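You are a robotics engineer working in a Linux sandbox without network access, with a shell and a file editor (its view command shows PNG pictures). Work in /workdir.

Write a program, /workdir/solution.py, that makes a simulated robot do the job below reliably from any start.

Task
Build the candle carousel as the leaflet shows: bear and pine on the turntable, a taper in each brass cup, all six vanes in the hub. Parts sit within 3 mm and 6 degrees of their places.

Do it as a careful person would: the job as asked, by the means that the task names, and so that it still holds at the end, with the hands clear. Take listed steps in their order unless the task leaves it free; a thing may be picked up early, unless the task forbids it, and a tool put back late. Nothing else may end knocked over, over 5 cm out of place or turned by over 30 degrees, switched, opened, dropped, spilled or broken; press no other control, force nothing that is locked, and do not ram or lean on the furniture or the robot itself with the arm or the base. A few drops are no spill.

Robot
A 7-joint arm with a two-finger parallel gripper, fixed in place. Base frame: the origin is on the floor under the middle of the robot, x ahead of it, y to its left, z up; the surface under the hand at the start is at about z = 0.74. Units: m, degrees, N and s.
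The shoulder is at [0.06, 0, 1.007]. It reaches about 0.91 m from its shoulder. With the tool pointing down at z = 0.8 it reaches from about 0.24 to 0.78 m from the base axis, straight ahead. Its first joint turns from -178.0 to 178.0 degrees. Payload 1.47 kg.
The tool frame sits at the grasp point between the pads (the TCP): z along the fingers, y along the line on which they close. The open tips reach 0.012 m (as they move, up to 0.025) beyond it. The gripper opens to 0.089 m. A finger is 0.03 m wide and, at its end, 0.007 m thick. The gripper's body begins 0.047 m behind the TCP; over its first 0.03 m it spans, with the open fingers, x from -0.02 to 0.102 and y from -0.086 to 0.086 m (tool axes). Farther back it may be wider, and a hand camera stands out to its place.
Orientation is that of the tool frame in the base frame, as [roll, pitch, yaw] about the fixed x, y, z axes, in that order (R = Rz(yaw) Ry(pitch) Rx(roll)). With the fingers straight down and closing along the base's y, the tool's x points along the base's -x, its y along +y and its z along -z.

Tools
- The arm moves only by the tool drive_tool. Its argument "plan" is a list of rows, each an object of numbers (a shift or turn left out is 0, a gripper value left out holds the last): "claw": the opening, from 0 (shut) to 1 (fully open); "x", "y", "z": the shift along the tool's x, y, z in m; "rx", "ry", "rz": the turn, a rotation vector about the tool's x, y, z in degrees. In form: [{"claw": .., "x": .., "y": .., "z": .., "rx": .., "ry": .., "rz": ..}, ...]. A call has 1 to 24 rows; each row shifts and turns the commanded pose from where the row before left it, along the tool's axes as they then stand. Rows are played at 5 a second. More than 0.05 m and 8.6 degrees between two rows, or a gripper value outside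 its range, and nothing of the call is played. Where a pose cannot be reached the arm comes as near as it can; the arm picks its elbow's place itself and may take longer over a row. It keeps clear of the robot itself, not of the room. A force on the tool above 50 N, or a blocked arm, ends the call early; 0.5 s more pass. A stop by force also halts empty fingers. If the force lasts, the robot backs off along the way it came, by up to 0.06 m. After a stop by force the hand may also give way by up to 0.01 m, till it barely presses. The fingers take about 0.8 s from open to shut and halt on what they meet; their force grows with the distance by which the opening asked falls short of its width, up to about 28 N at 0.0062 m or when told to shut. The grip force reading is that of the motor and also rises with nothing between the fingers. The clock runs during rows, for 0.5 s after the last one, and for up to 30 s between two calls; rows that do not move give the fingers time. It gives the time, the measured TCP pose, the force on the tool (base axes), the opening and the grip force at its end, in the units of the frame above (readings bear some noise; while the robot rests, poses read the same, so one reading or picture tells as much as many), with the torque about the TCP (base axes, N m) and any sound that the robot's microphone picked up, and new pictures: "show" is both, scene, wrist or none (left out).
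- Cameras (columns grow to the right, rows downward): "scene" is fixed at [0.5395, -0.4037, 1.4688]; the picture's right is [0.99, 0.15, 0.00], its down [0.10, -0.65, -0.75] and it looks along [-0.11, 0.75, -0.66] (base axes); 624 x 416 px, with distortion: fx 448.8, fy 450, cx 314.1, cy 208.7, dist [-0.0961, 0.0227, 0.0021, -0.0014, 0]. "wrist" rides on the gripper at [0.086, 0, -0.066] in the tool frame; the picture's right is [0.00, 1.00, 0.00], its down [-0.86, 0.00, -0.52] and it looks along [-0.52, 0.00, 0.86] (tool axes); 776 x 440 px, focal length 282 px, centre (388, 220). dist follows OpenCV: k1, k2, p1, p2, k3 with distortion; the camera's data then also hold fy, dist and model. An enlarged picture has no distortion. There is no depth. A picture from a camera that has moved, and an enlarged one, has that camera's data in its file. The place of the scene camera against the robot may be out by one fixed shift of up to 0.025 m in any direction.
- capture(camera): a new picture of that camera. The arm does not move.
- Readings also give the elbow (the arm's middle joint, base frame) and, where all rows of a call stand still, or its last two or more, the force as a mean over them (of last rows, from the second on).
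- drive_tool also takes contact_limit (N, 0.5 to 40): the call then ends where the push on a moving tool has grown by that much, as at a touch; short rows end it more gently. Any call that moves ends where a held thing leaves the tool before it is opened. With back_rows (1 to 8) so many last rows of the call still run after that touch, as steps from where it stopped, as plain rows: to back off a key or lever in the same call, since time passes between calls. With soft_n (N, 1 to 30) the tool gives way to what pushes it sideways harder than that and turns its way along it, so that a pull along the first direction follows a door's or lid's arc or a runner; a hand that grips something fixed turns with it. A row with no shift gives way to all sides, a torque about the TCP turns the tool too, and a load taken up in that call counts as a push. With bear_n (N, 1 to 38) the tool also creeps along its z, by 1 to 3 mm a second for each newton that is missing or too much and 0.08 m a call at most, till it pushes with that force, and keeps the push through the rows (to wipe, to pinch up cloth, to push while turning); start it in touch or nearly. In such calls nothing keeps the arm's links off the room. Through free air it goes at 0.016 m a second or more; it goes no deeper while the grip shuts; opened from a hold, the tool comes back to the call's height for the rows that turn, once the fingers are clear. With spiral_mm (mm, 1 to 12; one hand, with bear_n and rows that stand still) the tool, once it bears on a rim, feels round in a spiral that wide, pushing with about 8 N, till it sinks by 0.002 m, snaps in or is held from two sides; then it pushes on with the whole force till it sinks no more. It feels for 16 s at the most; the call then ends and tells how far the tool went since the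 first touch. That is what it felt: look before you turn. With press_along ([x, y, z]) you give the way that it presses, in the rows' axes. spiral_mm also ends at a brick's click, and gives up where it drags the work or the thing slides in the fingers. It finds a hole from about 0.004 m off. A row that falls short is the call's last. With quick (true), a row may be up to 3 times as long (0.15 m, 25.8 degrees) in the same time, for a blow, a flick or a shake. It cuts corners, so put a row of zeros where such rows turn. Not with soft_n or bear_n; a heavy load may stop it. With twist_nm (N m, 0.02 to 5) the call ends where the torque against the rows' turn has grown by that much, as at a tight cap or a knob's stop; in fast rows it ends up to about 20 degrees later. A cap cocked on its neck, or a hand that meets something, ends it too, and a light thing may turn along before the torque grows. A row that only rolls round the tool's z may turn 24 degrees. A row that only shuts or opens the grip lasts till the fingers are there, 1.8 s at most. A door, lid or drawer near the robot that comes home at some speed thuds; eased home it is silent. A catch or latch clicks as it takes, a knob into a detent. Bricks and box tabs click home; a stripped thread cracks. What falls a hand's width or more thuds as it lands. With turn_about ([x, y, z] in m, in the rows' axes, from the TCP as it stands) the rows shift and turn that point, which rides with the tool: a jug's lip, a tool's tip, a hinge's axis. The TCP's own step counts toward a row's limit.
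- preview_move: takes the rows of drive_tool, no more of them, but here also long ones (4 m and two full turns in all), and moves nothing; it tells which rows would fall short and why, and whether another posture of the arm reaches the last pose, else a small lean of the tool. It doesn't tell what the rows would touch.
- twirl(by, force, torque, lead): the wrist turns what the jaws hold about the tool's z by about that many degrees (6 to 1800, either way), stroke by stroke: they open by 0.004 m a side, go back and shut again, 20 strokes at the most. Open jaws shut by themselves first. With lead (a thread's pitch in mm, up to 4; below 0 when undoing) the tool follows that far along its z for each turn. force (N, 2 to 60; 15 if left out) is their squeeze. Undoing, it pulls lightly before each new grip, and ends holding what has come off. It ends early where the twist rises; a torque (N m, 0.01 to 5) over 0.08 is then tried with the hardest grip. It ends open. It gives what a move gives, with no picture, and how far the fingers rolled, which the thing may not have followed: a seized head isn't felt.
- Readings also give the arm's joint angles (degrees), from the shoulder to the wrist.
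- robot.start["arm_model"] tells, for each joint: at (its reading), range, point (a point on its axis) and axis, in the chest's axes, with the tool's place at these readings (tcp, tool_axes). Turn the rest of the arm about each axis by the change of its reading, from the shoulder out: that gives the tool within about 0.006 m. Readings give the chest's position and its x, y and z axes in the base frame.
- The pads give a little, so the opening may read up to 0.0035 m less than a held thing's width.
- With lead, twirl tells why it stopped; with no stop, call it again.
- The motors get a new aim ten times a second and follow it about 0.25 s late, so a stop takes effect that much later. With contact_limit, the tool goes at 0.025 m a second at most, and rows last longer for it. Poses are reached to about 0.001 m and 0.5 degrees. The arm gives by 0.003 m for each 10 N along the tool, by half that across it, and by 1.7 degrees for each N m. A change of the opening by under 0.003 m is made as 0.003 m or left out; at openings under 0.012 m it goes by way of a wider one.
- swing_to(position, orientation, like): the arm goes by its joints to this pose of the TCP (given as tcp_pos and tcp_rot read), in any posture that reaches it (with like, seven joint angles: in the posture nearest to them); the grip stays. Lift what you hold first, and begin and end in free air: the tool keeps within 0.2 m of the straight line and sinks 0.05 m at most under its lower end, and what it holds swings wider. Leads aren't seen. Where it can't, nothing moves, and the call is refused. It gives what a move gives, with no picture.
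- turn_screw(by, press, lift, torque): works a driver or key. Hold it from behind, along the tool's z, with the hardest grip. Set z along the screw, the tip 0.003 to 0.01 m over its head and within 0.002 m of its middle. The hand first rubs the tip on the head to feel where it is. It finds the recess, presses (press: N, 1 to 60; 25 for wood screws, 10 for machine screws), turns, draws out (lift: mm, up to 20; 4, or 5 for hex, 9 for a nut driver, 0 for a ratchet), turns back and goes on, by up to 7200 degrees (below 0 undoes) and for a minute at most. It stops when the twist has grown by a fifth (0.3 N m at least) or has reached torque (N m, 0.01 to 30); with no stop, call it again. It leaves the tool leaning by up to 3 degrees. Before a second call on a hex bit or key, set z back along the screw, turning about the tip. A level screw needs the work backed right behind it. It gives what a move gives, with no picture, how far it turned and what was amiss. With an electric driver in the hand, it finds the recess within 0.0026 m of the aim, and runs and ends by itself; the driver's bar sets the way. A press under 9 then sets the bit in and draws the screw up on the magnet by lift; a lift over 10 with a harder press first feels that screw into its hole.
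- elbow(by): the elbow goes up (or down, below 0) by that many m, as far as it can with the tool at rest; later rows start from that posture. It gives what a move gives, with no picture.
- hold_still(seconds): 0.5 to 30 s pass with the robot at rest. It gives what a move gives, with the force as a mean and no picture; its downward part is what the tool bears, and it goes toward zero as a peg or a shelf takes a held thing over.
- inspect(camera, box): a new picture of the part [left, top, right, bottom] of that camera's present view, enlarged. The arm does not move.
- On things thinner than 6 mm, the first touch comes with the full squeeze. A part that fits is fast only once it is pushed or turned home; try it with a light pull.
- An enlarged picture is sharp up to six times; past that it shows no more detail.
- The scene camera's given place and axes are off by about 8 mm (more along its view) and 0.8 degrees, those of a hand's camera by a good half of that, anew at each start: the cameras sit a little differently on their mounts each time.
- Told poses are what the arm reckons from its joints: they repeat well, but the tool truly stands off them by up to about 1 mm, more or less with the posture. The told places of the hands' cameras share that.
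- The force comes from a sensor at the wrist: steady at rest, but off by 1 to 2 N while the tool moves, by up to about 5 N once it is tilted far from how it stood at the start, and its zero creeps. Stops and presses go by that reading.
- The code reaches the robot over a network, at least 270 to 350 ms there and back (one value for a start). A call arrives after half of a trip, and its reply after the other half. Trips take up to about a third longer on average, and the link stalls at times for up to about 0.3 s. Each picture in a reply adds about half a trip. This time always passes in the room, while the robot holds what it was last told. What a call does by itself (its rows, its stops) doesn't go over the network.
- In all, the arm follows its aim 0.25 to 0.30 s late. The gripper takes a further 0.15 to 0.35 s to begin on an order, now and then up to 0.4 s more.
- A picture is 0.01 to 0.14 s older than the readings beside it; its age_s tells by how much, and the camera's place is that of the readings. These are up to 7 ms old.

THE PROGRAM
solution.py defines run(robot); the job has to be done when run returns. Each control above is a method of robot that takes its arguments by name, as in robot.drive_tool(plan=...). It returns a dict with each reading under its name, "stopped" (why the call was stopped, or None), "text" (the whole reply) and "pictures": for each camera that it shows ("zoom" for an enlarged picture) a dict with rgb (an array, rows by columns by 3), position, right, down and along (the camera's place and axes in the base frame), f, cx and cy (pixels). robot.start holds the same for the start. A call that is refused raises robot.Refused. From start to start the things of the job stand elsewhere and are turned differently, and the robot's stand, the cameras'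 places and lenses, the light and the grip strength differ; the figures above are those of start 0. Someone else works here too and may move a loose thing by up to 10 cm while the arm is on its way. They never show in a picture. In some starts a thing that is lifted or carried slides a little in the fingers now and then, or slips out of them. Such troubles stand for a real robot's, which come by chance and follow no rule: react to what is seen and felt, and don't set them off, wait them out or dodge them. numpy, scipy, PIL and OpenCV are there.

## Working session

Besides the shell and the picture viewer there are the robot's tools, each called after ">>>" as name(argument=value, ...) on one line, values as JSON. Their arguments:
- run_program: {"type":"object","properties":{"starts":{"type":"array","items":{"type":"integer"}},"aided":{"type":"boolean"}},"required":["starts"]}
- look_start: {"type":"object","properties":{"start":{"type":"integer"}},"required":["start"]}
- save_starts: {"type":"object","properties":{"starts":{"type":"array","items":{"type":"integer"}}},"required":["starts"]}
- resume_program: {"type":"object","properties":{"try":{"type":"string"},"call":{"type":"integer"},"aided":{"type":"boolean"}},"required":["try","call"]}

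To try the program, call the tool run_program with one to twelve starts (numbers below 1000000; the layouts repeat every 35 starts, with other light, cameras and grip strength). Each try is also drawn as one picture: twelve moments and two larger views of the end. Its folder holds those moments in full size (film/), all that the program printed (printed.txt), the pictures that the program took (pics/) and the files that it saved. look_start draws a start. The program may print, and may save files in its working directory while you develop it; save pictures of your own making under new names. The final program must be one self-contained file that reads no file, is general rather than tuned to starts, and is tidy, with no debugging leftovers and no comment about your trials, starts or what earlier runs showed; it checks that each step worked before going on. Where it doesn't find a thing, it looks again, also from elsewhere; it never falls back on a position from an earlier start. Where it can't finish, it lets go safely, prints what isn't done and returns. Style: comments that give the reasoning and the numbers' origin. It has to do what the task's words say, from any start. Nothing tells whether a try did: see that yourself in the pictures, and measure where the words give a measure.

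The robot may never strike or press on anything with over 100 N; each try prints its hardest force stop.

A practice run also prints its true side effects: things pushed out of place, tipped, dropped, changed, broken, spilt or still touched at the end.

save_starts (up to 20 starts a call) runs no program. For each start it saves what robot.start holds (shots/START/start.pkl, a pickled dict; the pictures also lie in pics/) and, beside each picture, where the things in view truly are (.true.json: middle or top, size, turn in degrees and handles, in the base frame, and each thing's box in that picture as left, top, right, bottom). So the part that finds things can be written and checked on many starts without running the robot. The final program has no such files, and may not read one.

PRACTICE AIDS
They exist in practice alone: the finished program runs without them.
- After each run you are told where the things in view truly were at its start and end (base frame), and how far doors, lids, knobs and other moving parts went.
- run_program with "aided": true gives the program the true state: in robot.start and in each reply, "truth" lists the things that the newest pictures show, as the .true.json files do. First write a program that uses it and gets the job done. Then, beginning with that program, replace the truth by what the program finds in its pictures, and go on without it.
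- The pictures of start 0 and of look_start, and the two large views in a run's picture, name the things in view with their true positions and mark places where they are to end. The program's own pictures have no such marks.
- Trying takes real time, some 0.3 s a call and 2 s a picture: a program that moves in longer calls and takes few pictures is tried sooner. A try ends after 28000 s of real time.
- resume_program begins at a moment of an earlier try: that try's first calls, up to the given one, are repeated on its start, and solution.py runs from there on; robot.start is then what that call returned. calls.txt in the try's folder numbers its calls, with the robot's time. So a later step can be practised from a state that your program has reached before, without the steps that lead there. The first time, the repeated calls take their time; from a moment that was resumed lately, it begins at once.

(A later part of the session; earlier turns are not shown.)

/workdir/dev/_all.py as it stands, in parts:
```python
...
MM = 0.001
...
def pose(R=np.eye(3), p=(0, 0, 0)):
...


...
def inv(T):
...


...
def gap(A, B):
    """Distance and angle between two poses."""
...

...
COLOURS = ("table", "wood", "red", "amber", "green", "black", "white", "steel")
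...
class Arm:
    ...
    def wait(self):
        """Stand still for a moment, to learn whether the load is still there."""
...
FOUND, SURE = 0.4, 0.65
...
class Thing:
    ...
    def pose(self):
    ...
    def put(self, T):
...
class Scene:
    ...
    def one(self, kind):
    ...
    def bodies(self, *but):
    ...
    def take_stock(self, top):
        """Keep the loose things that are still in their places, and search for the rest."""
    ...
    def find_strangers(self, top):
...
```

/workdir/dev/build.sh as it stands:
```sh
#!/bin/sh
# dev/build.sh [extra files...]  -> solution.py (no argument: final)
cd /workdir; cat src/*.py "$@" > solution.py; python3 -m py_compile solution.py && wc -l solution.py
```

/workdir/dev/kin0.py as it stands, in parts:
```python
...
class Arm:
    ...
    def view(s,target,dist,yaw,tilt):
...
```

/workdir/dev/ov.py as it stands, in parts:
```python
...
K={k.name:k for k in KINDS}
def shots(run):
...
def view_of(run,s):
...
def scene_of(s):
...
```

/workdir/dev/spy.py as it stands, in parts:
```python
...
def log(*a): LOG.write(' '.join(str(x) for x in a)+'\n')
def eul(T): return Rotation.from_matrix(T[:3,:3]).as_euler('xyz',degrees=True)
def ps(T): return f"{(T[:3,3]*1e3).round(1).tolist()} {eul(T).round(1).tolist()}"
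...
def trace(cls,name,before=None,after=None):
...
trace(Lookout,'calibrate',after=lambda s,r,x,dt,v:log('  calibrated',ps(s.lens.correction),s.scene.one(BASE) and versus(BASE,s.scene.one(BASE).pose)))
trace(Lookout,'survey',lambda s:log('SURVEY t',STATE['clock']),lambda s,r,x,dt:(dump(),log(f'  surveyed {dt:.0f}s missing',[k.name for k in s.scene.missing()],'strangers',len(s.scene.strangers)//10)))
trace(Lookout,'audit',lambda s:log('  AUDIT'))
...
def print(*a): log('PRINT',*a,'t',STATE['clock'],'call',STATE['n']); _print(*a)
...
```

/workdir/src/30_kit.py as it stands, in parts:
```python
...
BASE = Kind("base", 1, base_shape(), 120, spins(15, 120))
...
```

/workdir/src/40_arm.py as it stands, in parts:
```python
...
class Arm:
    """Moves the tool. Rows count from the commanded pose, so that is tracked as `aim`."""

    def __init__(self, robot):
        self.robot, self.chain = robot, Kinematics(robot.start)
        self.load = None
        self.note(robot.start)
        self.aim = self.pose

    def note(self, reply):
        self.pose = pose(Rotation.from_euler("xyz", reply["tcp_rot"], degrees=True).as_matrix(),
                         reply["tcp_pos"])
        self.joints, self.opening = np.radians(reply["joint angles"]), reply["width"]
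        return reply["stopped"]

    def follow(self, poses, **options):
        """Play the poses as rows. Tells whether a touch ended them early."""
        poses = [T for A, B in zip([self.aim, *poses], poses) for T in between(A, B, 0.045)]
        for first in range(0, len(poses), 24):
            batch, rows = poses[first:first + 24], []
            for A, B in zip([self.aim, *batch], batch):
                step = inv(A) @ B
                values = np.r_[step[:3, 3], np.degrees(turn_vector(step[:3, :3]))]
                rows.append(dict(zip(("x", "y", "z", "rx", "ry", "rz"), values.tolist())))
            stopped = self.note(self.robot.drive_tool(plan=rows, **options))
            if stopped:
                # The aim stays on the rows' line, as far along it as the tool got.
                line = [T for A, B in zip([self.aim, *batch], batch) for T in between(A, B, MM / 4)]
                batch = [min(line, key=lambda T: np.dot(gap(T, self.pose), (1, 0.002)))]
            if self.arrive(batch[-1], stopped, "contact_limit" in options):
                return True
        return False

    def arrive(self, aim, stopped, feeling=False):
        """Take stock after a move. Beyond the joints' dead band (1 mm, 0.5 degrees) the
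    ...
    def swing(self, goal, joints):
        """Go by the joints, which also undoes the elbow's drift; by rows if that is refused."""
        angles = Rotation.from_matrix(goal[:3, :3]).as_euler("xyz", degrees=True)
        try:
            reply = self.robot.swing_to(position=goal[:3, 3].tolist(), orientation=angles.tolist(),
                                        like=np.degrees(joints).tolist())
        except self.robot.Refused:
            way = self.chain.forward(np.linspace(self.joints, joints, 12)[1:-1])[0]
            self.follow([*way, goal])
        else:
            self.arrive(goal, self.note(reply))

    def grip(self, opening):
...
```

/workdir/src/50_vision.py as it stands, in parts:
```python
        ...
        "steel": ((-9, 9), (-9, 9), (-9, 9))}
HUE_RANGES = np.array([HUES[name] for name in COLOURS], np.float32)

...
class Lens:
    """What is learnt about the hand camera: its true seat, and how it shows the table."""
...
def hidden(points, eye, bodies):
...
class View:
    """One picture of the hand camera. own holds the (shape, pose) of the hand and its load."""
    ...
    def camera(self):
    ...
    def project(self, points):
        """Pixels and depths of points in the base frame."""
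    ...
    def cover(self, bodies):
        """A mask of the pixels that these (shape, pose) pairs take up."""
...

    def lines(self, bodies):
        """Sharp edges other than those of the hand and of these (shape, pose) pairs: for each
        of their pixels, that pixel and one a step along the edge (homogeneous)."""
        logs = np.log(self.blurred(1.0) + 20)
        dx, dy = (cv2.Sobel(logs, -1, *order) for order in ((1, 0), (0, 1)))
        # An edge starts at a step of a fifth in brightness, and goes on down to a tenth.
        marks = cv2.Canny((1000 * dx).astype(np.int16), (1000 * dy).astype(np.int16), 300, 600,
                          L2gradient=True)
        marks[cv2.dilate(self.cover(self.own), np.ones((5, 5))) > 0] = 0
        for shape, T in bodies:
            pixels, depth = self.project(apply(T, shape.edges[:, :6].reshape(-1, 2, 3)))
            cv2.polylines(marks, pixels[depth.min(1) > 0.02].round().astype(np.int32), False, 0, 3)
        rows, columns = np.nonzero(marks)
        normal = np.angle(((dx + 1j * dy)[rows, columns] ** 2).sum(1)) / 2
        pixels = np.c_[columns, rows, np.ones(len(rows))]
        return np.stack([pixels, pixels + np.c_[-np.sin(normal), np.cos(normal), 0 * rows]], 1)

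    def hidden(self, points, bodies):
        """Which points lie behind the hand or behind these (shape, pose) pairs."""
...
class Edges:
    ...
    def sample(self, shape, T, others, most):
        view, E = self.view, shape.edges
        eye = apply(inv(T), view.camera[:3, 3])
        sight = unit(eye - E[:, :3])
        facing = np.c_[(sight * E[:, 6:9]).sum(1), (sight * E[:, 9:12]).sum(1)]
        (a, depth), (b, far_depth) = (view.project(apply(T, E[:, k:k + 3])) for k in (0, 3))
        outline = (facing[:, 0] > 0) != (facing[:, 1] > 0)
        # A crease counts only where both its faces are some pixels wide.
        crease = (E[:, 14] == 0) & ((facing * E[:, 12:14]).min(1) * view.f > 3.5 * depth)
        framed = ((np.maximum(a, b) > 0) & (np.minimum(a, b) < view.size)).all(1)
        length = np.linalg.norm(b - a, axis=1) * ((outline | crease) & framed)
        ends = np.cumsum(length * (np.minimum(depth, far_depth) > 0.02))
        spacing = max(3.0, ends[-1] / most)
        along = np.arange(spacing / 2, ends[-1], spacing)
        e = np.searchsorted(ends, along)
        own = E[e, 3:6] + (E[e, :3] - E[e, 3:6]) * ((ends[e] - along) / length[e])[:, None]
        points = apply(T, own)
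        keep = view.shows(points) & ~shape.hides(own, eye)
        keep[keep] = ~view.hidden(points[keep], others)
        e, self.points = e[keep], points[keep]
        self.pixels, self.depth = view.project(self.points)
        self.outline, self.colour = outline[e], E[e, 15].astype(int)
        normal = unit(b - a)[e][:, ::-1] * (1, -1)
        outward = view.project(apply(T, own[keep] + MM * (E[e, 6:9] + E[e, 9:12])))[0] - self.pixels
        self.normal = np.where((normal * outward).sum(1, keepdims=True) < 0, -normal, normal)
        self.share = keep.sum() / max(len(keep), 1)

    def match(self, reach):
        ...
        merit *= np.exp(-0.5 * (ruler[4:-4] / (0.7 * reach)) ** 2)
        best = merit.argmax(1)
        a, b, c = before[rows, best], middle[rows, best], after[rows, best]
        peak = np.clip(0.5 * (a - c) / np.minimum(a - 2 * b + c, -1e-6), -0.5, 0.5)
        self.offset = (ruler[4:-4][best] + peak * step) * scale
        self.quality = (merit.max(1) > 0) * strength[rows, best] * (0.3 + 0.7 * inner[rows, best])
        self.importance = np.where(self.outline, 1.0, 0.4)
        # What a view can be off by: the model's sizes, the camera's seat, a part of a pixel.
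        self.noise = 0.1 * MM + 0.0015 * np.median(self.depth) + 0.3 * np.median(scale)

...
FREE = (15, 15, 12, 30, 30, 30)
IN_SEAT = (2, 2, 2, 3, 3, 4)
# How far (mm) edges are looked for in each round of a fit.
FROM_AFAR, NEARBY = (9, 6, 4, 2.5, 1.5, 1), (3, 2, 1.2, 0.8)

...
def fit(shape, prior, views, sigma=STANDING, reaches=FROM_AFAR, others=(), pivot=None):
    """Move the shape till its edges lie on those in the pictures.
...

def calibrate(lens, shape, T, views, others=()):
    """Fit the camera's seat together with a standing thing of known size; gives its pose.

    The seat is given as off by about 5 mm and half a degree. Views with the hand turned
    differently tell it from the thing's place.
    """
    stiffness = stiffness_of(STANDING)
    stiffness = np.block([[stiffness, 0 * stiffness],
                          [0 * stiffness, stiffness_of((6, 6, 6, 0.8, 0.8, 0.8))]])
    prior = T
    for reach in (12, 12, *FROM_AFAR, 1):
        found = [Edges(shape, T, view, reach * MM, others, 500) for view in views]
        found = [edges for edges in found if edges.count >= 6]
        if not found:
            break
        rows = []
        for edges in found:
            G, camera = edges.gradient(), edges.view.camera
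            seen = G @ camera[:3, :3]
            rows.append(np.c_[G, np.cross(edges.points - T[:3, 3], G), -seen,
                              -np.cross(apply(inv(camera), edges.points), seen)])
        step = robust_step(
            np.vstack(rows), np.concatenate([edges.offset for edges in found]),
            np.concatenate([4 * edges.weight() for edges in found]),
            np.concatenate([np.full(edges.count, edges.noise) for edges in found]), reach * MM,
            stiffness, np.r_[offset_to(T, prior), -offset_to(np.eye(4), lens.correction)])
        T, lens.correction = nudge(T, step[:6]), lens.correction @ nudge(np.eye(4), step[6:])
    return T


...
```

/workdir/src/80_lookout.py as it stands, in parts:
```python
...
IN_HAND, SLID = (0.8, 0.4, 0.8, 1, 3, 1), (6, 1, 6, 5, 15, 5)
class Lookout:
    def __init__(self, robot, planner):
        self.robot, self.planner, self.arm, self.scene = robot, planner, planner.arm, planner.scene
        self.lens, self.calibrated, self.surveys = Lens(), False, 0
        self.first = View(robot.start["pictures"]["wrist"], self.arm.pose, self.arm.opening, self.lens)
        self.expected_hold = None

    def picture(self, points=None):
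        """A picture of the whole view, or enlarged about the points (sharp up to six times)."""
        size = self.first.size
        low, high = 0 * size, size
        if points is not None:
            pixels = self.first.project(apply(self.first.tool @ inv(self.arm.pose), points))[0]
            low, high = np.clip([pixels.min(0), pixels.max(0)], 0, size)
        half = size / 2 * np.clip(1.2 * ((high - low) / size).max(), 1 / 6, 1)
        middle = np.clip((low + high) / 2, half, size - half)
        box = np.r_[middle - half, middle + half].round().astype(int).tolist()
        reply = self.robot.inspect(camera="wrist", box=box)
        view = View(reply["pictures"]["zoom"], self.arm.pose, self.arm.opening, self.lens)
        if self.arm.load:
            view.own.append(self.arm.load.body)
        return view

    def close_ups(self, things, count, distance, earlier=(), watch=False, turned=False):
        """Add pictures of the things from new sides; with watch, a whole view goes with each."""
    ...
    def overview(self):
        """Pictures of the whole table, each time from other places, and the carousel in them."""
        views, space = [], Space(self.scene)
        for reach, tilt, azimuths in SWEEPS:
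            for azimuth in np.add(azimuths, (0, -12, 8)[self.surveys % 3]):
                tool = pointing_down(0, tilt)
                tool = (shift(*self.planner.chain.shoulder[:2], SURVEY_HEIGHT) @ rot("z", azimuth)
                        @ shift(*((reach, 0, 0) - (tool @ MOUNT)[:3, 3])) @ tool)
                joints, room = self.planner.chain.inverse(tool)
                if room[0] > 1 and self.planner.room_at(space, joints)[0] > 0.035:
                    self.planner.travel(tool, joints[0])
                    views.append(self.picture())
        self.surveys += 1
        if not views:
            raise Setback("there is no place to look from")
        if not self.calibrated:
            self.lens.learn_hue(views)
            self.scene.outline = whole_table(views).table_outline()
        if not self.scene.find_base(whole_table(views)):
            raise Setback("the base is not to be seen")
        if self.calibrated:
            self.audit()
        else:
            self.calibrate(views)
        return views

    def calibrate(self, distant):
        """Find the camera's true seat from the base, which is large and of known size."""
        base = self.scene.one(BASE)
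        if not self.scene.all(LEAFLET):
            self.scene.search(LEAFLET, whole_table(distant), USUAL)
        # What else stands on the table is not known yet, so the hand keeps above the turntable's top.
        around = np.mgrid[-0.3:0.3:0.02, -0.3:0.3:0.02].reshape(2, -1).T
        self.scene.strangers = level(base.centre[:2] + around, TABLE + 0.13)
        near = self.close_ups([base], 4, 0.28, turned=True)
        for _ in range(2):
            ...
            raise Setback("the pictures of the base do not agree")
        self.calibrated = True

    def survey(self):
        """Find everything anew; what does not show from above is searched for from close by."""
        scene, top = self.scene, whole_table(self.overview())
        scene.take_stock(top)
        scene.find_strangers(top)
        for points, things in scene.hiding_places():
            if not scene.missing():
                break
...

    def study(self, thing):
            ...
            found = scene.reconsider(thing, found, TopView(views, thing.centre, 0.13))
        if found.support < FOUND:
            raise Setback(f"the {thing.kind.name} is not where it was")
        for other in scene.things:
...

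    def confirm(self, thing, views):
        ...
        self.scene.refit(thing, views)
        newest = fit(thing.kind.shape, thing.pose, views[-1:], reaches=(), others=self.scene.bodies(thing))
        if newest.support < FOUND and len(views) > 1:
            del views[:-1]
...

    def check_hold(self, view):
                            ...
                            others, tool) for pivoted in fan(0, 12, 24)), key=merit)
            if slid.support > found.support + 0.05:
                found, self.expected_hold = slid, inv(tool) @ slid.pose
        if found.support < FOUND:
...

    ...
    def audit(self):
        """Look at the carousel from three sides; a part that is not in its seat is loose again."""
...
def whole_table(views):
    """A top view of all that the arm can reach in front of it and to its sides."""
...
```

```bash
cd /workdir && cat > dev/ed.py <<'E'
def sub(f,*pairs):
    f='/workdir/'+f; s=open(f).read()
    for a,b in zip(pairs[::2],pairs[1::2]):
        assert s.count(a)==1,(s.count(a),a)
        s=s.replace(a,b)
    open(f,'w').write(s)
E
cd dev && python3 - <<'E'
from ed import sub
sub('src/40_arm.py','''    """Moves the tool. Rows count from the commanded pose, so that is tracked as `aim`."""
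''','''    """Moves the tool. Rows count from the commanded pose, so that is tracked as `aim`.

    The tool stands off its told pose by up to 1 mm, with the posture. Each picture tells
    where it is by the camera's reckoning, and `error` carries that on to the moves nearby.
    """
''','''        self.load = None
        self.note(robot.start)''','''        self.load, self.error = None, np.eye(4)
        self.note(robot.start)''',
'''                         reply["tcp_pos"])
''','''                         reply["tcp_pos"]) @ self.error
''','''    def follow(self''','''    def correct(self, tool):
        change = inv(self.pose) @ tool
        self.pose, self.aim, self.error = tool, self.aim @ change, self.error @ change

    def follow(self''','''        else:
            self.arrive(goal, self.note(reply))''','''        else:
            self.error = np.eye(4)
            self.arrive(goal, self.note(reply))''')
sub('src/80_lookout.py','''View(robot.start["pictures"]["wrist"], self.arm.pose, self.arm.opening, self.lens)''','''View(robot.start["pictures"]["wrist"], self.arm.opening, self.lens)''',
'''        view = View(reply["pictures"]["zoom"], self.arm.pose, self.arm.opening, self.lens)
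''','''        view = View(reply["pictures"]["zoom"], self.arm.opening, self.lens)
        self.arm.correct(view.tool)
''','''        newest = fit(thing.kind.shape, thing.pose, views[-1:], reaches=(), others=self.scene.bodies(thing))
''','''        newest = fit(thing.kind.shape, thing.pose, views[-1:], UNMOVED, NEARBY[2:], self.scene.bodies(thing))
''','''        self.lens, self.calibrated, self.surveys = Lens(), False, 0
''','''        self.lens, self.surveys, self.gauge_views = Lens(), 0, []
''','''        if not self.calibrated:
            self.lens.learn_hue''','''        if not self.gauge_views:
            self.lens.learn_hue''','''        if self.calibrated:
            self.audit()''','''        if self.gauge_views:
            self.audit()''','''        self.calibrated = True
''','''        self.gauge_views = near

    def calibrate_near(self):
        """From afar, a shift of the camera looks like a turn; close looks tell them apart."""
        base = self.scene.one(BASE)
        near = self.close_ups([base], 3, 0.13, turned=True)
        poses = [base.pose, fit(BASE.shape, base.pose, near, others=self.scene.bodies(base)).pose]
        # The earlier pictures only count if the base has not been moved since.
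        views = near + self.gauge_views * bool(gap(*poses)[0] < 1.5 * MM)
        base.put(calibrate(self.lens, BASE.shape, poses[1], views, self.scene.bodies(base), NEARBY))
''','''        scene, top = self.scene, whole_table(self.overview())
        scene.take_stock(top)
        scene.find_strangers(top)
''','''        scene, first, top = self.scene, not self.gauge_views, whole_table(self.overview())
        scene.take_stock(top)
        scene.find_strangers(top)
        if first:
            self.calibrate_near()
''')
sub('src/50_vision.py','''def calibrate(lens, shape, T, views, others=()):''','''def calibrate(lens, shape, T, views, others=(), reaches=(12, 12, *FROM_AFAR)):''',
'''    for reach in (12, 12, *FROM_AFAR, 1):''','''    for reach in (*reaches, 1):''',
'''IN_SEAT = (2, 2, 2, 3, 3, 4)
''','''IN_SEAT = (2, 2, 2, 3, 3, 4)
UNMOVED = (0.5, 0.5, 0.5, 0.3, 0.3, 0.3)
''','''self.noise = 0.1 * MM''','''self.noise = 0.15 * MM''',
'''        keep[keep] = ~view.hidden(points[keep], others)
''','''        keep[keep] = ~view.hidden(points[keep], others)
        dark = keep & np.isin(E[e, 15], DARK)
        keep[dark] = ~view.beside_fingers(points[dark])
''','''    def lines(self, bodies):''','''    def beside_fingers(self, points):
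        """Which points show within 5 mm of the fingers, which are 110 mm from the camera."""
        if not len(points):
            return np.zeros(0, bool)
        if "fingers" not in self.cache:
            away = cv2.distanceTransform(1 - self.cover(self.own[:1]), cv2.DIST_L2, 3)
            self.cache["fingers"] = away < self.f * 5 / 110
        return self.cache["fingers"][tuple(self.project(points)[0][:, ::-1].round().astype(int).T)]

    def lines(self, bodies):''','''HUE_RANGES = np''','''# These show no edge against the black fingers.
DARK = [COLOURS.index("green"), COLOURS.index("black")]
HUE_RANGES = np''')
sub('dev/spy.py',"trace(Lookout,'survey'","trace(Lookout,'calibrate_near',after=lambda s,r,x,dt:log('  calibrated near',ps(s.lens.correction)))\ntrace(Lookout,'survey'")
E
cat > r3.py <<'E'
from refine import *
run='016_start2'; A=shots(run); np.set_printoptions(precision=2)
lens=Lens(); lens.table_hue=A[80]['hue']; lens.correction=pose(Rotation.from_euler('xyz',[.04,.23,-.24],degrees=True).as_matrix(),np.array([2.89,-2.26,13.23])*MM)
for first,ns in ((53,(53,57,58,60)),(85,(85,)),(109,(109,113,114,116,118,120)),(158,(158,161,162,164,166))):
  for n in ns:
    s=A[n]; v=view_of(run,s); v.lens=lens; H=A[first]['load'][2]; sh=K[s['load'][0]].shape; B=scene_of(s).bodies()
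    out=[]
    for F in (fit(sh,v.tool@H,[v],IN_HAND,NEARBY,B,v.tool),fit(sh,v.tool@H,[v],SLID,FROM_AFAR,B,v.tool)):
        D=inv(v.tool)@F.pose@inv(H); out+=[f's{F.support:.2f}/{F.seen:.2f}',(D[:3,3]*1e3).round(1).tolist(),eul(D).round(1).tolist()]
    print(n,s['load'][0],*out)
E
python3 r3.py
```

```text
53 turntable s0.71/0.75 [-0.0, -0.0, 0.0] [0.1, 0.1, 0.0] s0.75/0.75 [-0.4, -0.0, 0.1] [0.1, 0.2, 0.8]
57 turntable s0.74/0.75 [-0.0, -0.0, -0.0] [0.1, 0.1, 0.0] s0.76/0.75 [-0.5, -0.0, -0.0] [0.1, 0.3, 0.7]
58 turntable s0.75/0.76 [-0.0, -0.0, -0.0] [0.1, 0.1, 0.0] s0.77/0.76 [-0.6, -0.0, -0.0] [0.1, 0.3, 0.4]
60 turntable s0.73/0.76 [-0.0, -0.0, -0.0] [0.1, 0.1, 0.1] s0.76/0.76 [-0.5, -0.0, -0.0] [0.1, 0.3, 0.9]
85 bear s0.76/0.21 [0.1, -0.0, -0.0] [0.1, 1.2, -0.0] s0.74/0.21 [0.2, 0.0, -0.3] [0.1, 1.4, -0.1]
109 bear s0.66/0.21 [0.1, 0.0, 0.2] [-0.1, -0.4, 0.0] s0.50/0.21 [1.2, -0.0, -3.2] [0.6, 1.8, 0.1]
113 bear s0.61/0.20 [0.0, 0.0, 0.0] [-0.1, -0.2, 0.0] s0.66/0.20 [0.4, 0.0, 0.5] [-0.2, -1.4, -0.2]
114 bear s0.61/0.20 [-0.0, 0.0, 0.0] [-0.1, -0.3, 0.0] s0.61/0.20 [0.0, 0.0, 0.4] [-0.2, -0.8, -0.1]
116 bear s0.65/0.20 [0.0, 0.0, 0.1] [-0.2, -0.3, 0.0] s0.66/0.20 [0.9, -0.0, 0.2] [-0.2, -2.1, 0.1]
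118 bear s0.64/0.21 [0.0, 0.0, 0.1] [-0.2, -0.2, 0.0] s0.68/0.20 [1.0, 0.0, 0.2] [-0.2, -2.1, -0.1]
120 bear s0.45/0.20 [0.0, -0.0, 0.1] [0.1, -0.2, 0.0] s0.57/0.20 [-2.4, 0.0, 1.8] [0.1, 1.6, 0.2]
158 pine s0.47/0.27 [0.0, -0.1, 0.0] [0.2, -0.3, -0.0] s0.43/0.28 [-3.8, -0.1, 3.0] [0.3, 7.9, 0.4]
161 pine s0.60/0.29 [0.1, -0.0, 0.0] [0.2, -0.4, -0.1] s0.54/0.30 [3.2, -0.0, -4.8] [1.4, 1.4, -0.6]
162 pine s0.56/0.29 [0.1, -0.0, 0.0] [0.2, -0.2, -0.1] s0.51/0.29 [2.4, 0.0, -4.9] [1.3, 3.4, -1.2]
164 pine s0.57/0.30 [0.0, -0.0, 0.1] [0.2, 0.5, -0.0] s0.72/0.27 [1.9, 0.0, -0.3] [0.2, -3.0, -0.4]
166 pine s0.61/0.30 [0.1, -0.0, 0.1] [0.2, 0.5, -0.1] s0.61/0.31 [0.1, 0.0, 0.5] [0.3, 0.1, -0.6]
```

```bash
cd /workdir/dev && python3 - <<'E'
from ed import sub
sub('src/80_lookout.py','''            if slid.support > found.support + 0.05:
''','''            # With more freedom a fit always gains a little, so it has to gain clearly.
            if slid.support > found.support + 0.15:
''','''        if found.support < FOUND:
            self.arm.wait()''','''        if found.support < FOUND - 0.1:
            self.arm.wait()''')
E
cd .. && dev/build.sh dev/spy.py
```

```text
2410 solution.py
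```

>>> run_program(starts=[2,0], aided=true)

```text
start 2: the program ran to its end; ended at 1736 s after 899 calls; force stops 0; side effects: none; picture: runs/017_start2/film.png
truly, at the start (base frame, m): carousel base middle [0.349, 0.347, 0.779], turned 136.0 degrees; carousel turntable middle [-0.055, 0.593, 0.815], turned 108.0 degrees; fretwork bear middle [0.066, 0.647, 0.762], turned 85.0 degrees; fretwork pine middle [0.155, 0.727, 0.774], turned 68.0 degrees; beeswax taper middle [0.546, -0.02, 0.788], turned -47.0 degrees; beeswax taper middle [0.586, 0.018, 0.788], turned -47.0 degrees; beeswax taper middle [0.626, 0.055, 0.788], turned -47.0 degrees; vane hub middle [0.77, 0.023, 0.749], turned -143.0 degrees; carousel vane middle [0.095, 0.426, 0.763], turned 137.0 degrees; carousel vane middle [0.204, 0.628, 0.747], turned 107.0 degrees; carousel vane middle [0.184, 0.521, 0.763], turned 137.0 degrees; carousel vane middle [0.557, 0.1, 0.747], turned 39.0 degrees; carousel vane middle [0.446, 0.122, 0.749], turned 38.0 degrees; carousel vane middle [0.544, 0.28, 0.747], turned 82.0 degrees; vane holder middle [0.168, 0.446, 0.752], turned 137.0 degrees
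truly, at the end (base frame, m): carousel base middle [0.349, 0.347, 0.779], turned 135.0 degrees; carousel turntable middle [0.35, 0.347, 0.843], turned -45.0 degrees; fretwork bear middle [0.375, 0.317, 0.796], turned -136.0 degrees; fretwork pine middle [0.322, 0.375, 0.808], turned -135.0 degrees; beeswax taper middle [0.44, 0.324, 0.807], turned -121.0 degrees; beeswax taper middle [0.325, 0.438, 0.807], turned 112.0 degrees; beeswax taper middle [0.283, 0.281, 0.807], turned -92.0 degrees; vane hub middle [0.35, 0.347, 0.912], turned -108.0 degrees; carousel vane middle [0.419, 0.361, 0.921], turned 12.0 degrees; carousel vane middle [0.397, 0.294, 0.921], turned -48.0 degrees; carousel vane middle [0.303, 0.4, 0.921], turned 132.0 degrees; carousel vane middle [0.327, 0.28, 0.921], turned -108.0 degrees; carousel vane middle [0.28, 0.333, 0.921], turned -168.0 degrees; carousel vane middle [0.372, 0.414, 0.921], turned 72.0 degrees; vane holder middle [0.168, 0.445, 0.752], turned 137.0 degrees
Setback: the taper does not go into its seat.
Setback: the taper does not go into its seat.
Setback: the taper does not go into its seat.
Setback: the vane slipped out of the fingers.
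The carousel is built.

start 0: the program ran to its end; ended at 4771 s after 2563 calls; force stops 0; side effects: none; picture: runs/017_start0/film.png
truly, at the start (base frame, m): carousel base middle [0.341, 0.336, 0.779], turned -38.0 degrees; carousel turntable middle [-0.003, 0.664, 0.815], turned 71.0 degrees; fretwork bear middle [0.301, 0.696, 0.762], turned -132.0 degrees; fretwork pine middle [0.142, 0.605, 0.774], turned 31.0 degrees; beeswax taper middle [0.675, 0.023, 0.788], turned -30.0 degrees; beeswax taper middle [0.702, 0.071, 0.788], turned -30.0 degrees; beeswax taper middle [0.73, 0.119, 0.788], turned -30.0 degrees; vane hub middle [0.561, 0.213, 0.749], turned 51.0 degrees; carousel vane middle [0.05, 0.469, 0.747], turned -83.0 degrees; carousel vane middle [0.229, 0.596, 0.747], turned 32.0 degrees; carousel vane middle [0.188, 0.49, 0.763], turned 136.0 degrees; carousel vane middle [0.424, 0.055, 0.763], turned -40.0 degrees; carousel vane middle [0.466, 0.105, 0.763], turned -40.0 degrees; carousel vane middle [0.508, 0.155, 0.763], turned -40.0 degrees; vane holder middle [0.17, 0.416, 0.752], turned 136.0 degrees
truly, at the end (base frame, m): carousel base middle [0.341, 0.335, 0.779], turned -38.0 degrees; carousel turntable middle [0.341, 0.335, 0.843], turned -35.0 degrees; fretwork bear middle [0.371, 0.309, 0.796], turned -124.0 degrees; fretwork pine middle [0.309, 0.358, 0.808], turned -124.0 degrees; beeswax taper middle [0.248, 0.349, 0.807], turned -70.0 degrees; beeswax taper middle [0.4, 0.409, 0.807], turned -64.0 degrees; beeswax taper middle [0.375, 0.248, 0.807], turned 23.0 degrees; vane hub middle [0.489, 0.282, 0.749], turned -121.0 degrees; carousel vane middle [0.05, 0.469, 0.747], turned -83.0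 degrees; carousel vane middle [0.229, 0.596, 0.747], turned 32.0 degrees; carousel vane middle [0.188, 0.49, 0.763], turned 136.0 degrees; carousel vane middle [0.56, 0.28, 0.758], turned -1.0 degrees; carousel vane middle [0.451, 0.222, 0.758], turned -121.0 degrees; carousel vane middle [0.542, 0.041, 0.747], turned -63.0 degrees; vane holder middle [0.434, 0.131, 0.752], turned -40.0 degrees; candle block middle [0.702, 0.071, 0.751], turned 60.0 degrees
Setback: the arm fell short: out of reach.
Setback: the arm fell short: out of reach.
Setback: the taper does not sit in the fingers as it should.
Setback: something was in the way to the vane.
Setback: the pine is not where it was.
Not built in: vane.
```

```bash
cd /workdir && cat > dev/lg.sh <<'E'
#!/bin/sh
# lg.sh run from_regex to_regex : condensed log
grep -v '^      #' /workdir/runs/$1/log.txt | sed -n "/${2:-.}/,/${3:-ZZZZ}/p" | sed -e 's/  */ /g' -e 's/\[ /[/g' -e 's/ 0\.[0-9]s$//' -e 's/-0\.0\([],]\)/0\1/g' -e 's/\.0\([],]\)/\1/g' -e 's/vs expected//' -e 's/TRUTH/T/' -e 's/, /,/g' | cut -c1-${W:-150}
E
chmod +x dev/lg.sh; dev/lg.sh 017_start2 | grep -E '^STEP|PRINT|SURVEY|lowered|TABLE|calibrated|SLID|NOT built|reconsider' | cut -c1-130
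```

```text
SURVEY t 4.8
 calibrated [2.3,-2.5,12.8] [0,0.3,-0.3] T d[-0.8 0.1 0.6] yaw -0 tilt 0/0
 calibrated near [2.7,-2.4,12.9] [0,0.3,-0.3]
STEP turntable t 101.4 call 42
 lowered: touched True short [0.9 0.4 1.4]
STEP bear t 159.3 call 75
 lowered: touched False short [0.4 0.9 0.4]
STEP pine t 246.6 call 125
 lowered: touched False short [1.1 0.4 0.7]
STEP taper t 315.0 call 162
 lowered: touched True short [-0.1 0.1 4.5]
 lowered: touched True short [0.5 0.2 3.9]
 lowered: touched True short [0.5 0.5 4.1]
 lowered: touched True short [1. 0.3 4. ]
 lowered: touched True short [0.3 -0.2 4.3]
 lowered: touched True short [0.4 0.2 4.2]
 hold taper s0.59 seen0.87  [-1.9,-0.3,4.7] [0.3,-1.8,1] SLID T d[-2.3 -0.6 -3.1] yaw -0 tilt 0/1
PRINT Setback: the taper does not go into its seat. t 439.2 call 226
 plan taper cost 8.6 0.3s grasp [-0.5,-1.8,79.6] [179.7,-1.8,-99] w17.5 TABLE [0,560.2,740] [0,0,-60]
SURVEY t 463.5
STEP taper t 504.4 call 261
 hold taper s0.51 seen0.90  [-1.3,-0.3,6] [0.5,-1.3,1.2] SLID T d[-0.5 2.7 -3.6] yaw 0 tilt 2/1
 lowered: touched True short [0.2 -0.9 14.3]
 lowered: touched True short [0.1 -0.8 13.7]
 lowered: touched True short [0.3 -1. 13.9]
 lowered: touched True short [-0.1 0.3 12.8]
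 lowered: touched True short [0. 0.1 13.6]
 lowered: touched True short [0.2 0.1 14. ]
PRINT Setback: the taper does not go into its seat. t 618.0 call 324
 plan taper cost 8.9 0.3s grasp [0.5,1.5,80.8] [179.6,-1.3,81.2] w17.5 TABLE [640,-99.8,740] [0,0,120]
SURVEY t 640.9
STEP taper t 682.0 call 358
 lowered: touched True short [0.8 0.6 3.8]
STEP taper t 750.9 call 392
 lowered: touched True short [0.1 0.9 5.2]
 lowered: touched True short [0.4 1.1 4.4]
 lowered: touched True short [0.4 1.1 17.2]
 lowered: touched True short [0.9 0. 4.3]
 lowered: touched True short [1.2 0.3 4.3]
 lowered: touched True short [0.9 0.9 4.5]
PRINT Setback: the taper does not go into its seat. t 864.2 call 456
 plan taper cost 8.9 0.2s grasp [-0.1,0.6,75] [180,-1.8,-80] w17.5 TABLE [640,-99.8,740] [0,0,60]
SURVEY t 887.1
STEP taper t 933.1 call 493
 lowered: touched True short [-1.1 -0.1 3.6]
STEP taper t 998.7 call 527
 lowered: touched True short [-0.1 0.4 3.3]
STEP hub t 1059.2 call 561
 lowered: touched False short [0.4 0.3 2. ]
STEP vane t 1111.2 call 590
 lowered: touched False short [0.2 0. 0.6]
STEP vane t 1173.5 call 619
 lowered: touched False short [0.1 0.3 0.2]
STEP vane t 1234.7 call 651
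 lowered: touched False short [0.4 0. 1.1]
STEP vane t 1295.5 call 681
 hold vane s0.81 seen0.82  [0.4,0.1,1.5] [0.6,-1.8,0.1] SLID T d[0.1 -0.1 0.8] yaw 0 tilt 1/1
 lowered: touched False short [0.8 -0.9 1.3]
STEP vane t 1358.1 call 714
 plan vane cost 11.7 10.1s grasp [8.9,-7.7,23.3] [153.2,25.4,167.8] w12.0 TABLE [84.8,545.2,752.5] [-32,8.7,-152.5]
 lowered: touched False short [0.3 0. 0.8]
STEP vane t 1437.2 call 748
 plan vane cost 11.7 10.6s grasp [8.9,-7.7,23.3] [153.2,25.4,167.8] w12.0 TABLE [84.8,545.2,752.5] [-32,8.7,-152.5]
 plan vane cost 11.9 10.3s grasp [8.9,-7.7,23.3] [153.2,25.4,167.8] w12.0 TABLE [84.8,545.2,752.5] [-32,8.7,-152.5]
 plan vane cost 10.0 0.6s grasp [8.9,0.1,24.2] [179.9,28.4,-179.8] w8.0 TABLE [85.4,544.2,758.5] [-6,8.7,-152.5]
PRINT Setback: the vane slipped out of the fingers. t 1495.2 call 770
SURVEY t 1498.7
STEP vane t 1542.7 call 798
 lowered: touched True short [0.6 0.7 3.2]
 reconsider vane 0.13->0.87 T d[-0.1 -0.1 0. ] yaw 0 tilt 30/30 3s
 NOT built 10s cpu
STEP vane t 1622.5 call 839
 lowered: touched False short [0.1 0.4 1.7]
PRINT The carousel is built. t 1735.4 call 899
```

View /workdir/runs/017_start2/film.png

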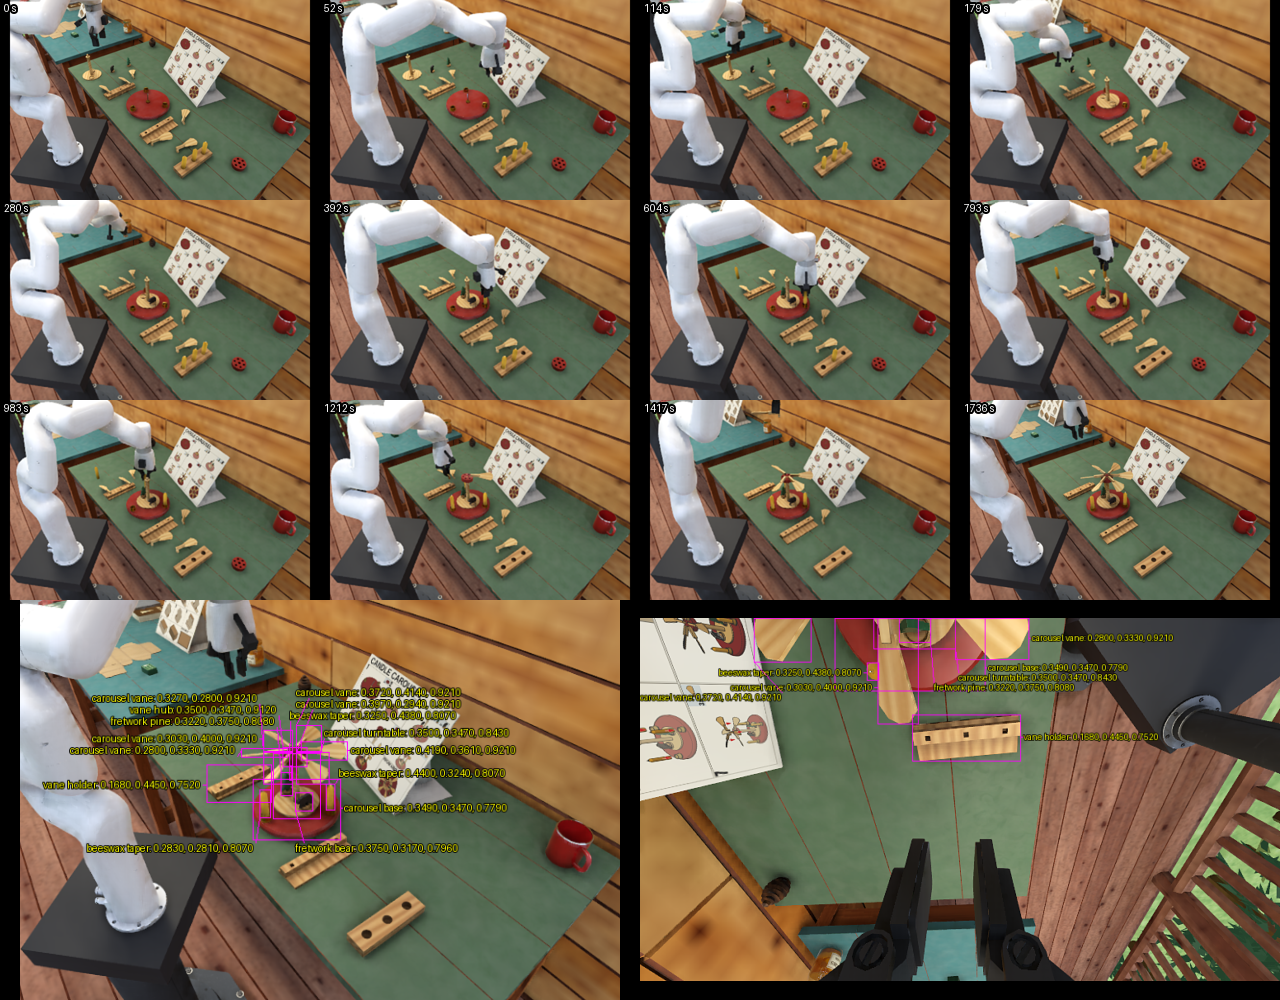

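```bash
cd /workdir && dev/lg.sh 017_start2 'STEP taper t 504' 'lowered' | head -30; echo ......; dev/lg.sh 017_start2 'STEP vane t 1437' 'STEP vane t 1622' | grep -v 'refit \(base\|turn\|bear\|pine\|taper\|vane holder\|candle\)' | head -70; grep -E '#(76[0-9]|770) ' runs/017_start2/log.txt | cut -c1-260
```

```text
STEP taper t 504.4 call 261
 plan taper cost 0.0 0.8s grasp [0,0,75] [180,0,100] w18.0 seat [323.2,438,763.2] [0,0,45.6]
 plan taper cost 0.0 0.9s grasp [0,0,75] [180,0,-100] w18.0 seat [323.2,438,763.2] [0,0,-104.4]
 plan taper cost 0.1 0.8s grasp [0,0,75] [180,0,-100] w18.0 seat [323.2,438,763.2] [0,0,-104.4]
 study taper [545.2,-19.8,746.1] [0,0,0.4]
 refit taper s0.78 seen3.6/4 moved [-0.1 -0.3 0.4] 0.1deg T d[-0.9 -0.1 1. ] yaw 0 tilt 0/0
 refit taper s0.65 seen2.0/4 moved [0.3 -0.3 -0.1] 0.2deg T d[-0.8 -0.2 0.6] yaw -0 tilt 0/0
 refit candle block s0.92 seen2.4/4 moved [-0. -0.3 0.1] 0.1deg T d[-0.9 -0.3 0. ] yaw 0 tilt 0/0
 refit vane s0.82 seen2.5/4 moved [0.1 -0.7 0.9] 2.7deg T d[-0.9 -0.5 1.3] yaw -0 tilt 35/33
 plan taper cost 0.0 0.9s grasp [0,0,75] [180,0,80] w18.0 seat [323.2,438,763.2] [0,0,75.6]
 take
 refit taper s0.74 seen4.4/5 moved [0.4 -0.5 -0. ] 0.5deg T d[-0.7 -0.4 0.9] yaw -0 tilt 0/0
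 hold taper s0.59 seen0.74  [0.1,0,0.1] [0.3,-0.2,0] T d[-1. -0.9 -0. ] yaw 0 tilt 1/0
 plan taper cost 0.0 0.1s grasp [0,0.2,74.9] [179.7,-0.2,80] w17.5 seat [439.8,323.9,763] [0,0,-164.4]
 approach
 find_carousel
 hold taper s0.34 seen0.73  [0,0,0] [0.1,0.7,0] T d[-0.7 0.7 2.1] yaw -0 tilt 1/0
 refit base s0.71 seen0.8/1 moved [-0.4 -0. -0. ] 0.1deg T d[-0.9 0.2 0.6] yaw -0 tilt 0/0
 refit turntable s0.74 seen0.7/1 moved [-0.2 0.1 -0.1] 0.5deg misfit 0.3mm 0.1deg T d[-1.5 0.4 0.5] yaw -1 tilt 0/0
 hold taper s0.31 seen0.74  [0,0,0] [0.1,0.7,0] T d[-0.7 0.7 2.1] yaw -0 tilt 1/0
 refit base s0.69 seen0.8/1 moved [-0. 0. -0.] 0.0deg T d[-0.9 0.2 0.5] yaw -0 tilt 0/0
 hold taper s0.34 seen0.73  [0,0,0] [0,0.7,0] T d[-0.6 0.2 1.7] yaw -0 tilt 0/0
 refit base s0.70 seen1.6/2 moved [-0. 0.1 -0. ] 0.1deg T d[-0.9 0.3 0.5] yaw -0 tilt 0/0
 hold taper s0.51 seen0.90  [-1.3,-0.3,6] [0.5,-1.3,1.2] SLID T d[-0.5 2.7 -3.6] yaw 0 tilt 2/1
 refit base s0.68 seen2.3/3 moved [-0. -0.1 0. ] 0.0deg T d[-0.9 0.3 0.5] yaw -0 tilt 0/0
 hold taper s0.51 seen0.89  [0,0,0] [0,0.1,0] T d[-0.3 2.9 -3.8] yaw 0 tilt 0/2
 refit base s0.68 seen3.0/4 moved [0.1 -0. 0.1] 0.0deg T d[-0.8 0.2 0.6] yaw -0 tilt 0/0
 insert
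 settled [-0.6 0.1 0.6] 0.2deg
 lowered: touched True short [0.2 -0.9 14.3]
......
STEP vane t 1437.2 call 748
 plan vane cost 11.7 10.6s grasp [8.9,-7.7,23.3] [153.2,25.4,167.8] w12.0 TABLE [84.8,545.2,752.5] [-32,8.7,-152.5]
 study vane [537.3,230,753.4] [-32.3,9,81.6]
 refit vane s0.81 seen3.6/4 moved [0.3 -0.3 -0.4] 0.2deg T d[-0.4 0.7 0.5] yaw -0 tilt 33/33
 plan vane cost 11.9 10.3s grasp [8.9,-7.7,23.3] [153.2,25.4,167.8] w12.0 TABLE [84.8,545.2,752.5] [-32,8.7,-152.5]
 take
 refit vane s0.80 seen4.5/5 moved [0. -0. 0.2] 0.2deg T d[-0.4 0.6 0.6] yaw -0 tilt 33/33
 hold vane s0.56 seen0.59  [-0.1,-0.1,-0.2] [0.2,0.4,0.2] T d[-0.5 -0.1 -2.5] yaw -1 tilt 12/10
 plan vane cost 10.0 0.6s grasp [8.9,0.1,24.2] [179.9,28.4,-179.8] w8.0 TABLE [85.4,544.2,758.5] [-6,8.7,-152.5]
 put_down
PRINT Setback: the vane slipped out of the fingers. t 1495.2 call 770
SURVEY t 1498.7
 AUDIT
 refit hub s0.58 seen1.8/3 moved [-0.3 0.1 -0.1] 0.7deg misfit 0.1mm 0.1deg T d[-0.6 0.8 0.3] yaw -0 tilt 0/0
 refit vane s0.60 seen2.3/3 moved [1. 0.8 0.3] 2.2deg misfit 0.5mm 2.3deg T d[0.2 0.8 1.2] yaw -1 tilt 2/4
 refit vane s0.83 seen2.5/3 moved [-0.3 -0.7 0.4] 3.6deg misfit 0.4mm 3.5deg T d[-0.5 0.7 0.6] yaw -0 tilt 3/4
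 refit vane s0.80 seen2.4/3 moved [-0.1 0. 0.6] 1.5deg misfit 0.6mm 3.4deg T d[-0.2 0.4 0.5] yaw -0 tilt 3/4
 refit vane s0.82 seen2.3/3 moved [-0.3 -0. 0.9] 1.0deg misfit 0.7mm 3.3deg T d[-0.6 0.3 0.4] yaw -0 tilt 4/4
 refit vane s0.79 seen2.4/3 moved [0.5 0. 0.5] 0.5deg misfit 0.5mm 3.8deg T d[-0.1 0.6 0.4] yaw -0 tilt 4/4
 search leaflet effort0 +1 2s ['[585.4,587.6,740] [0,0,-60]']
 search vane effort0 +1 4s ['[52.9,523.7,745.2] [-25.8,3.7,-86.2]']
 surveyed 15s missing [] strangers 128
STEP vane t 1542.7 call 798
 plan vane cost 3.6 1.7s grasp [19,-3.4,30.1] [172,0,-180] w9.4 seat [355.4,365.9,921.3] [0.2,-0.1,71.6]
 study vane [52.9,523.7,745.2] [-25.8,3.7,-86.2]
 refit vane s0.82 seen3.5/4 moved [-0.1 -0.8 0.9] 3.6deg T d[-3.4 0.5 -4.9] yaw -0 tilt 29/150
 plan vane cost 4.6 1.3s grasp [14,-3.4,30.1] [172,0,-180] w9.4 seat [355.4,365.9,921.3] [0.2,-0.1,71.6]
 take
 refit vane s0.78 seen4.2/5 moved [-0.1 -0. 0.1] 0.1deg T d[-3.4 0.5 -4.9] yaw -0 tilt 30/150
 hold vane s0.55 seen0.49  [0.1,0,0] [0,0,0.2] T d[-2.8 1.2 -5.9] yaw -1 tilt 22/159
 plan vane cost 0.6 0.1s grasp [14.5,0,30.8] [-180,0,-179.8] w8.0 seat [355.4,365.9,921.3] [0.2,-0.1,71.6]
 approach
 find_carousel
 hold vane s0.52 seen0.49  [0.3,0,0.2] [0,1.2,0.3] T d[0. -0.8 -3.2] yaw -0 tilt 1/177
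 refit hub s0.65 seen0.6/1 moved [0.4 -0.1 0.1] 0.7deg misfit 0.4mm 0.1deg T d[-0.5 0.3 0.1] yaw 0 tilt 0/0
 hold vane s0.52 seen0.49  [0.3,0,0.2] [0,1.4,0.1] T d[-0.3 -0.8 -3.3] yaw -0 tilt 2/177
 refit hub s0.68 seen0.7/1 moved [0. -0. 0.] 0.0deg misfit 0.5mm 0.1deg T d[-0.5 0.2 0.1] yaw 0 tilt 0/0
 hold vane s0.55 seen0.49  [0.3,0,0.2] [0,1.3,0.2] T d[-0.7 -0.3 -2.8] yaw -0 tilt 0/179
 refit hub s0.64 seen1.3/2 moved [-0.1 0.1 0.1] 0.2deg misfit 0.4mm 0.1deg T d[-0.6 0.3 0.2] yaw -0 tilt 0/0
 insert
 settled [0.5 -0.2 0.2] 0.2deg
 lowered: touched True short [0.6 0.7 3.2]
 refit hub s0.67 seen0.6/1 moved [0.1 -0.2 -0.2] 0.1deg misfit 0.4mm 0.1deg T d[-0.5 0.1 0.1] yaw -0 tilt 0/0
 refit vane s0.24 seen0.7/1 moved [-0.3 -0. -0.1] 0.4deg misfit 0.0mm 0.0deg T d[68.7 14. 2.9] yaw -61 tilt 0/4
 study vane [355.5,365.2,921.1] [0.1,0,71.7]
 refit vane s0.13 seen3.3/4 moved [-0.1 0. 0.1] 0.3deg misfit 0.0mm 0.0deg T d[68.5 14.2 2.8] yaw -60 tilt 0/4
 refit vane s0.13 seen4.2/5 moved [-0.4 -0.1 0.1] 0.3deg misfit 0.0mm 0.0deg T d[68.3 14.1 2.9] yaw -60 tilt 0/4
 reconsider vane 0.13->0.87 T d[-0.1 -0.1 0. ] yaw 0 tilt 30/30 3s
 NOT built 10s cpu
STEP vane t 1622.5 call 839
      #760 swing t1476.8 n0 [0.5258, 0.2282, 0.9939] [-171.6, 18.9, -94.3] w0.0199 F[0.7, -1.1, 0.0] q[25, -2, -3, 121, 18, 47, 107] ''
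      #761 swing t1478.4 n0 [0.5257, 0.2288, 0.837] [-171.5, 19.0, -94.5] w0.0199 F[0.8, -0.9, 0.1] q[24, 12, 0, 130, 32, 23, 93] ''
      #762 inspect [267, 143, 505, 278]
      #763 drive t1480.5 n2 [0.5266, 0.2284, 0.8173] [-171.7, 18.9, -94.5] w0.0199 F[0.5, -0.9, 0.4] q[24, 15, 1, 130, 34, 21, 90] ''
      #764 drive t1483.4 n10 [0.5343, 0.2422, 0.775] [-171.7, 18.9, -94.5] w0.0199 F[0.8, -0.7, 0.2] q[23, 23, 4, 127, 38, 16, 86] ''
      #765 drive t1485.1 n2 [0.5343, 0.2424, 0.776] [-171.6, 18.9, -94.5] w0.008 F[0.7, 0.0, 2.4] q[23, 23, 4, 127, 38, 16, 86] ''
      #766 drive t1488.4 n12 [0.5345, 0.2426, 0.8286] [-171.7, 18.9, -94.5] w0.008 F[1.1, -0.9, -0.2] q[26, 16, 0, 128, 32, 23, 94] ''
      #767 inspect [248, 219, 516, 370]
      #768 swing t1491.5 n0 [0.5344, 0.243, 1.0094] [-171.8, 18.9, -94.3] w0.008 F[0.7, -0.9, 0.2] q[26, -1, -4, 116, 17, 49, 109] ''
      #769 swing t1493.3 n0 [0.3456, 0.4577, 1.0064] [-174.3, 15.9, -32.6] w0.008 F[0.6, -0.7, -0.5] q[50, 8, 2, 102, 18, 66, 78] ''
      #770 swing t1495.2 n0 [0.0773, 0.5354, 1.008] [-174.0, 19.2, 30.2] w0.0 F[0.8, -0.5, -0.9] q[78, 17, 2, 89, 18, 82, 48] ''
```

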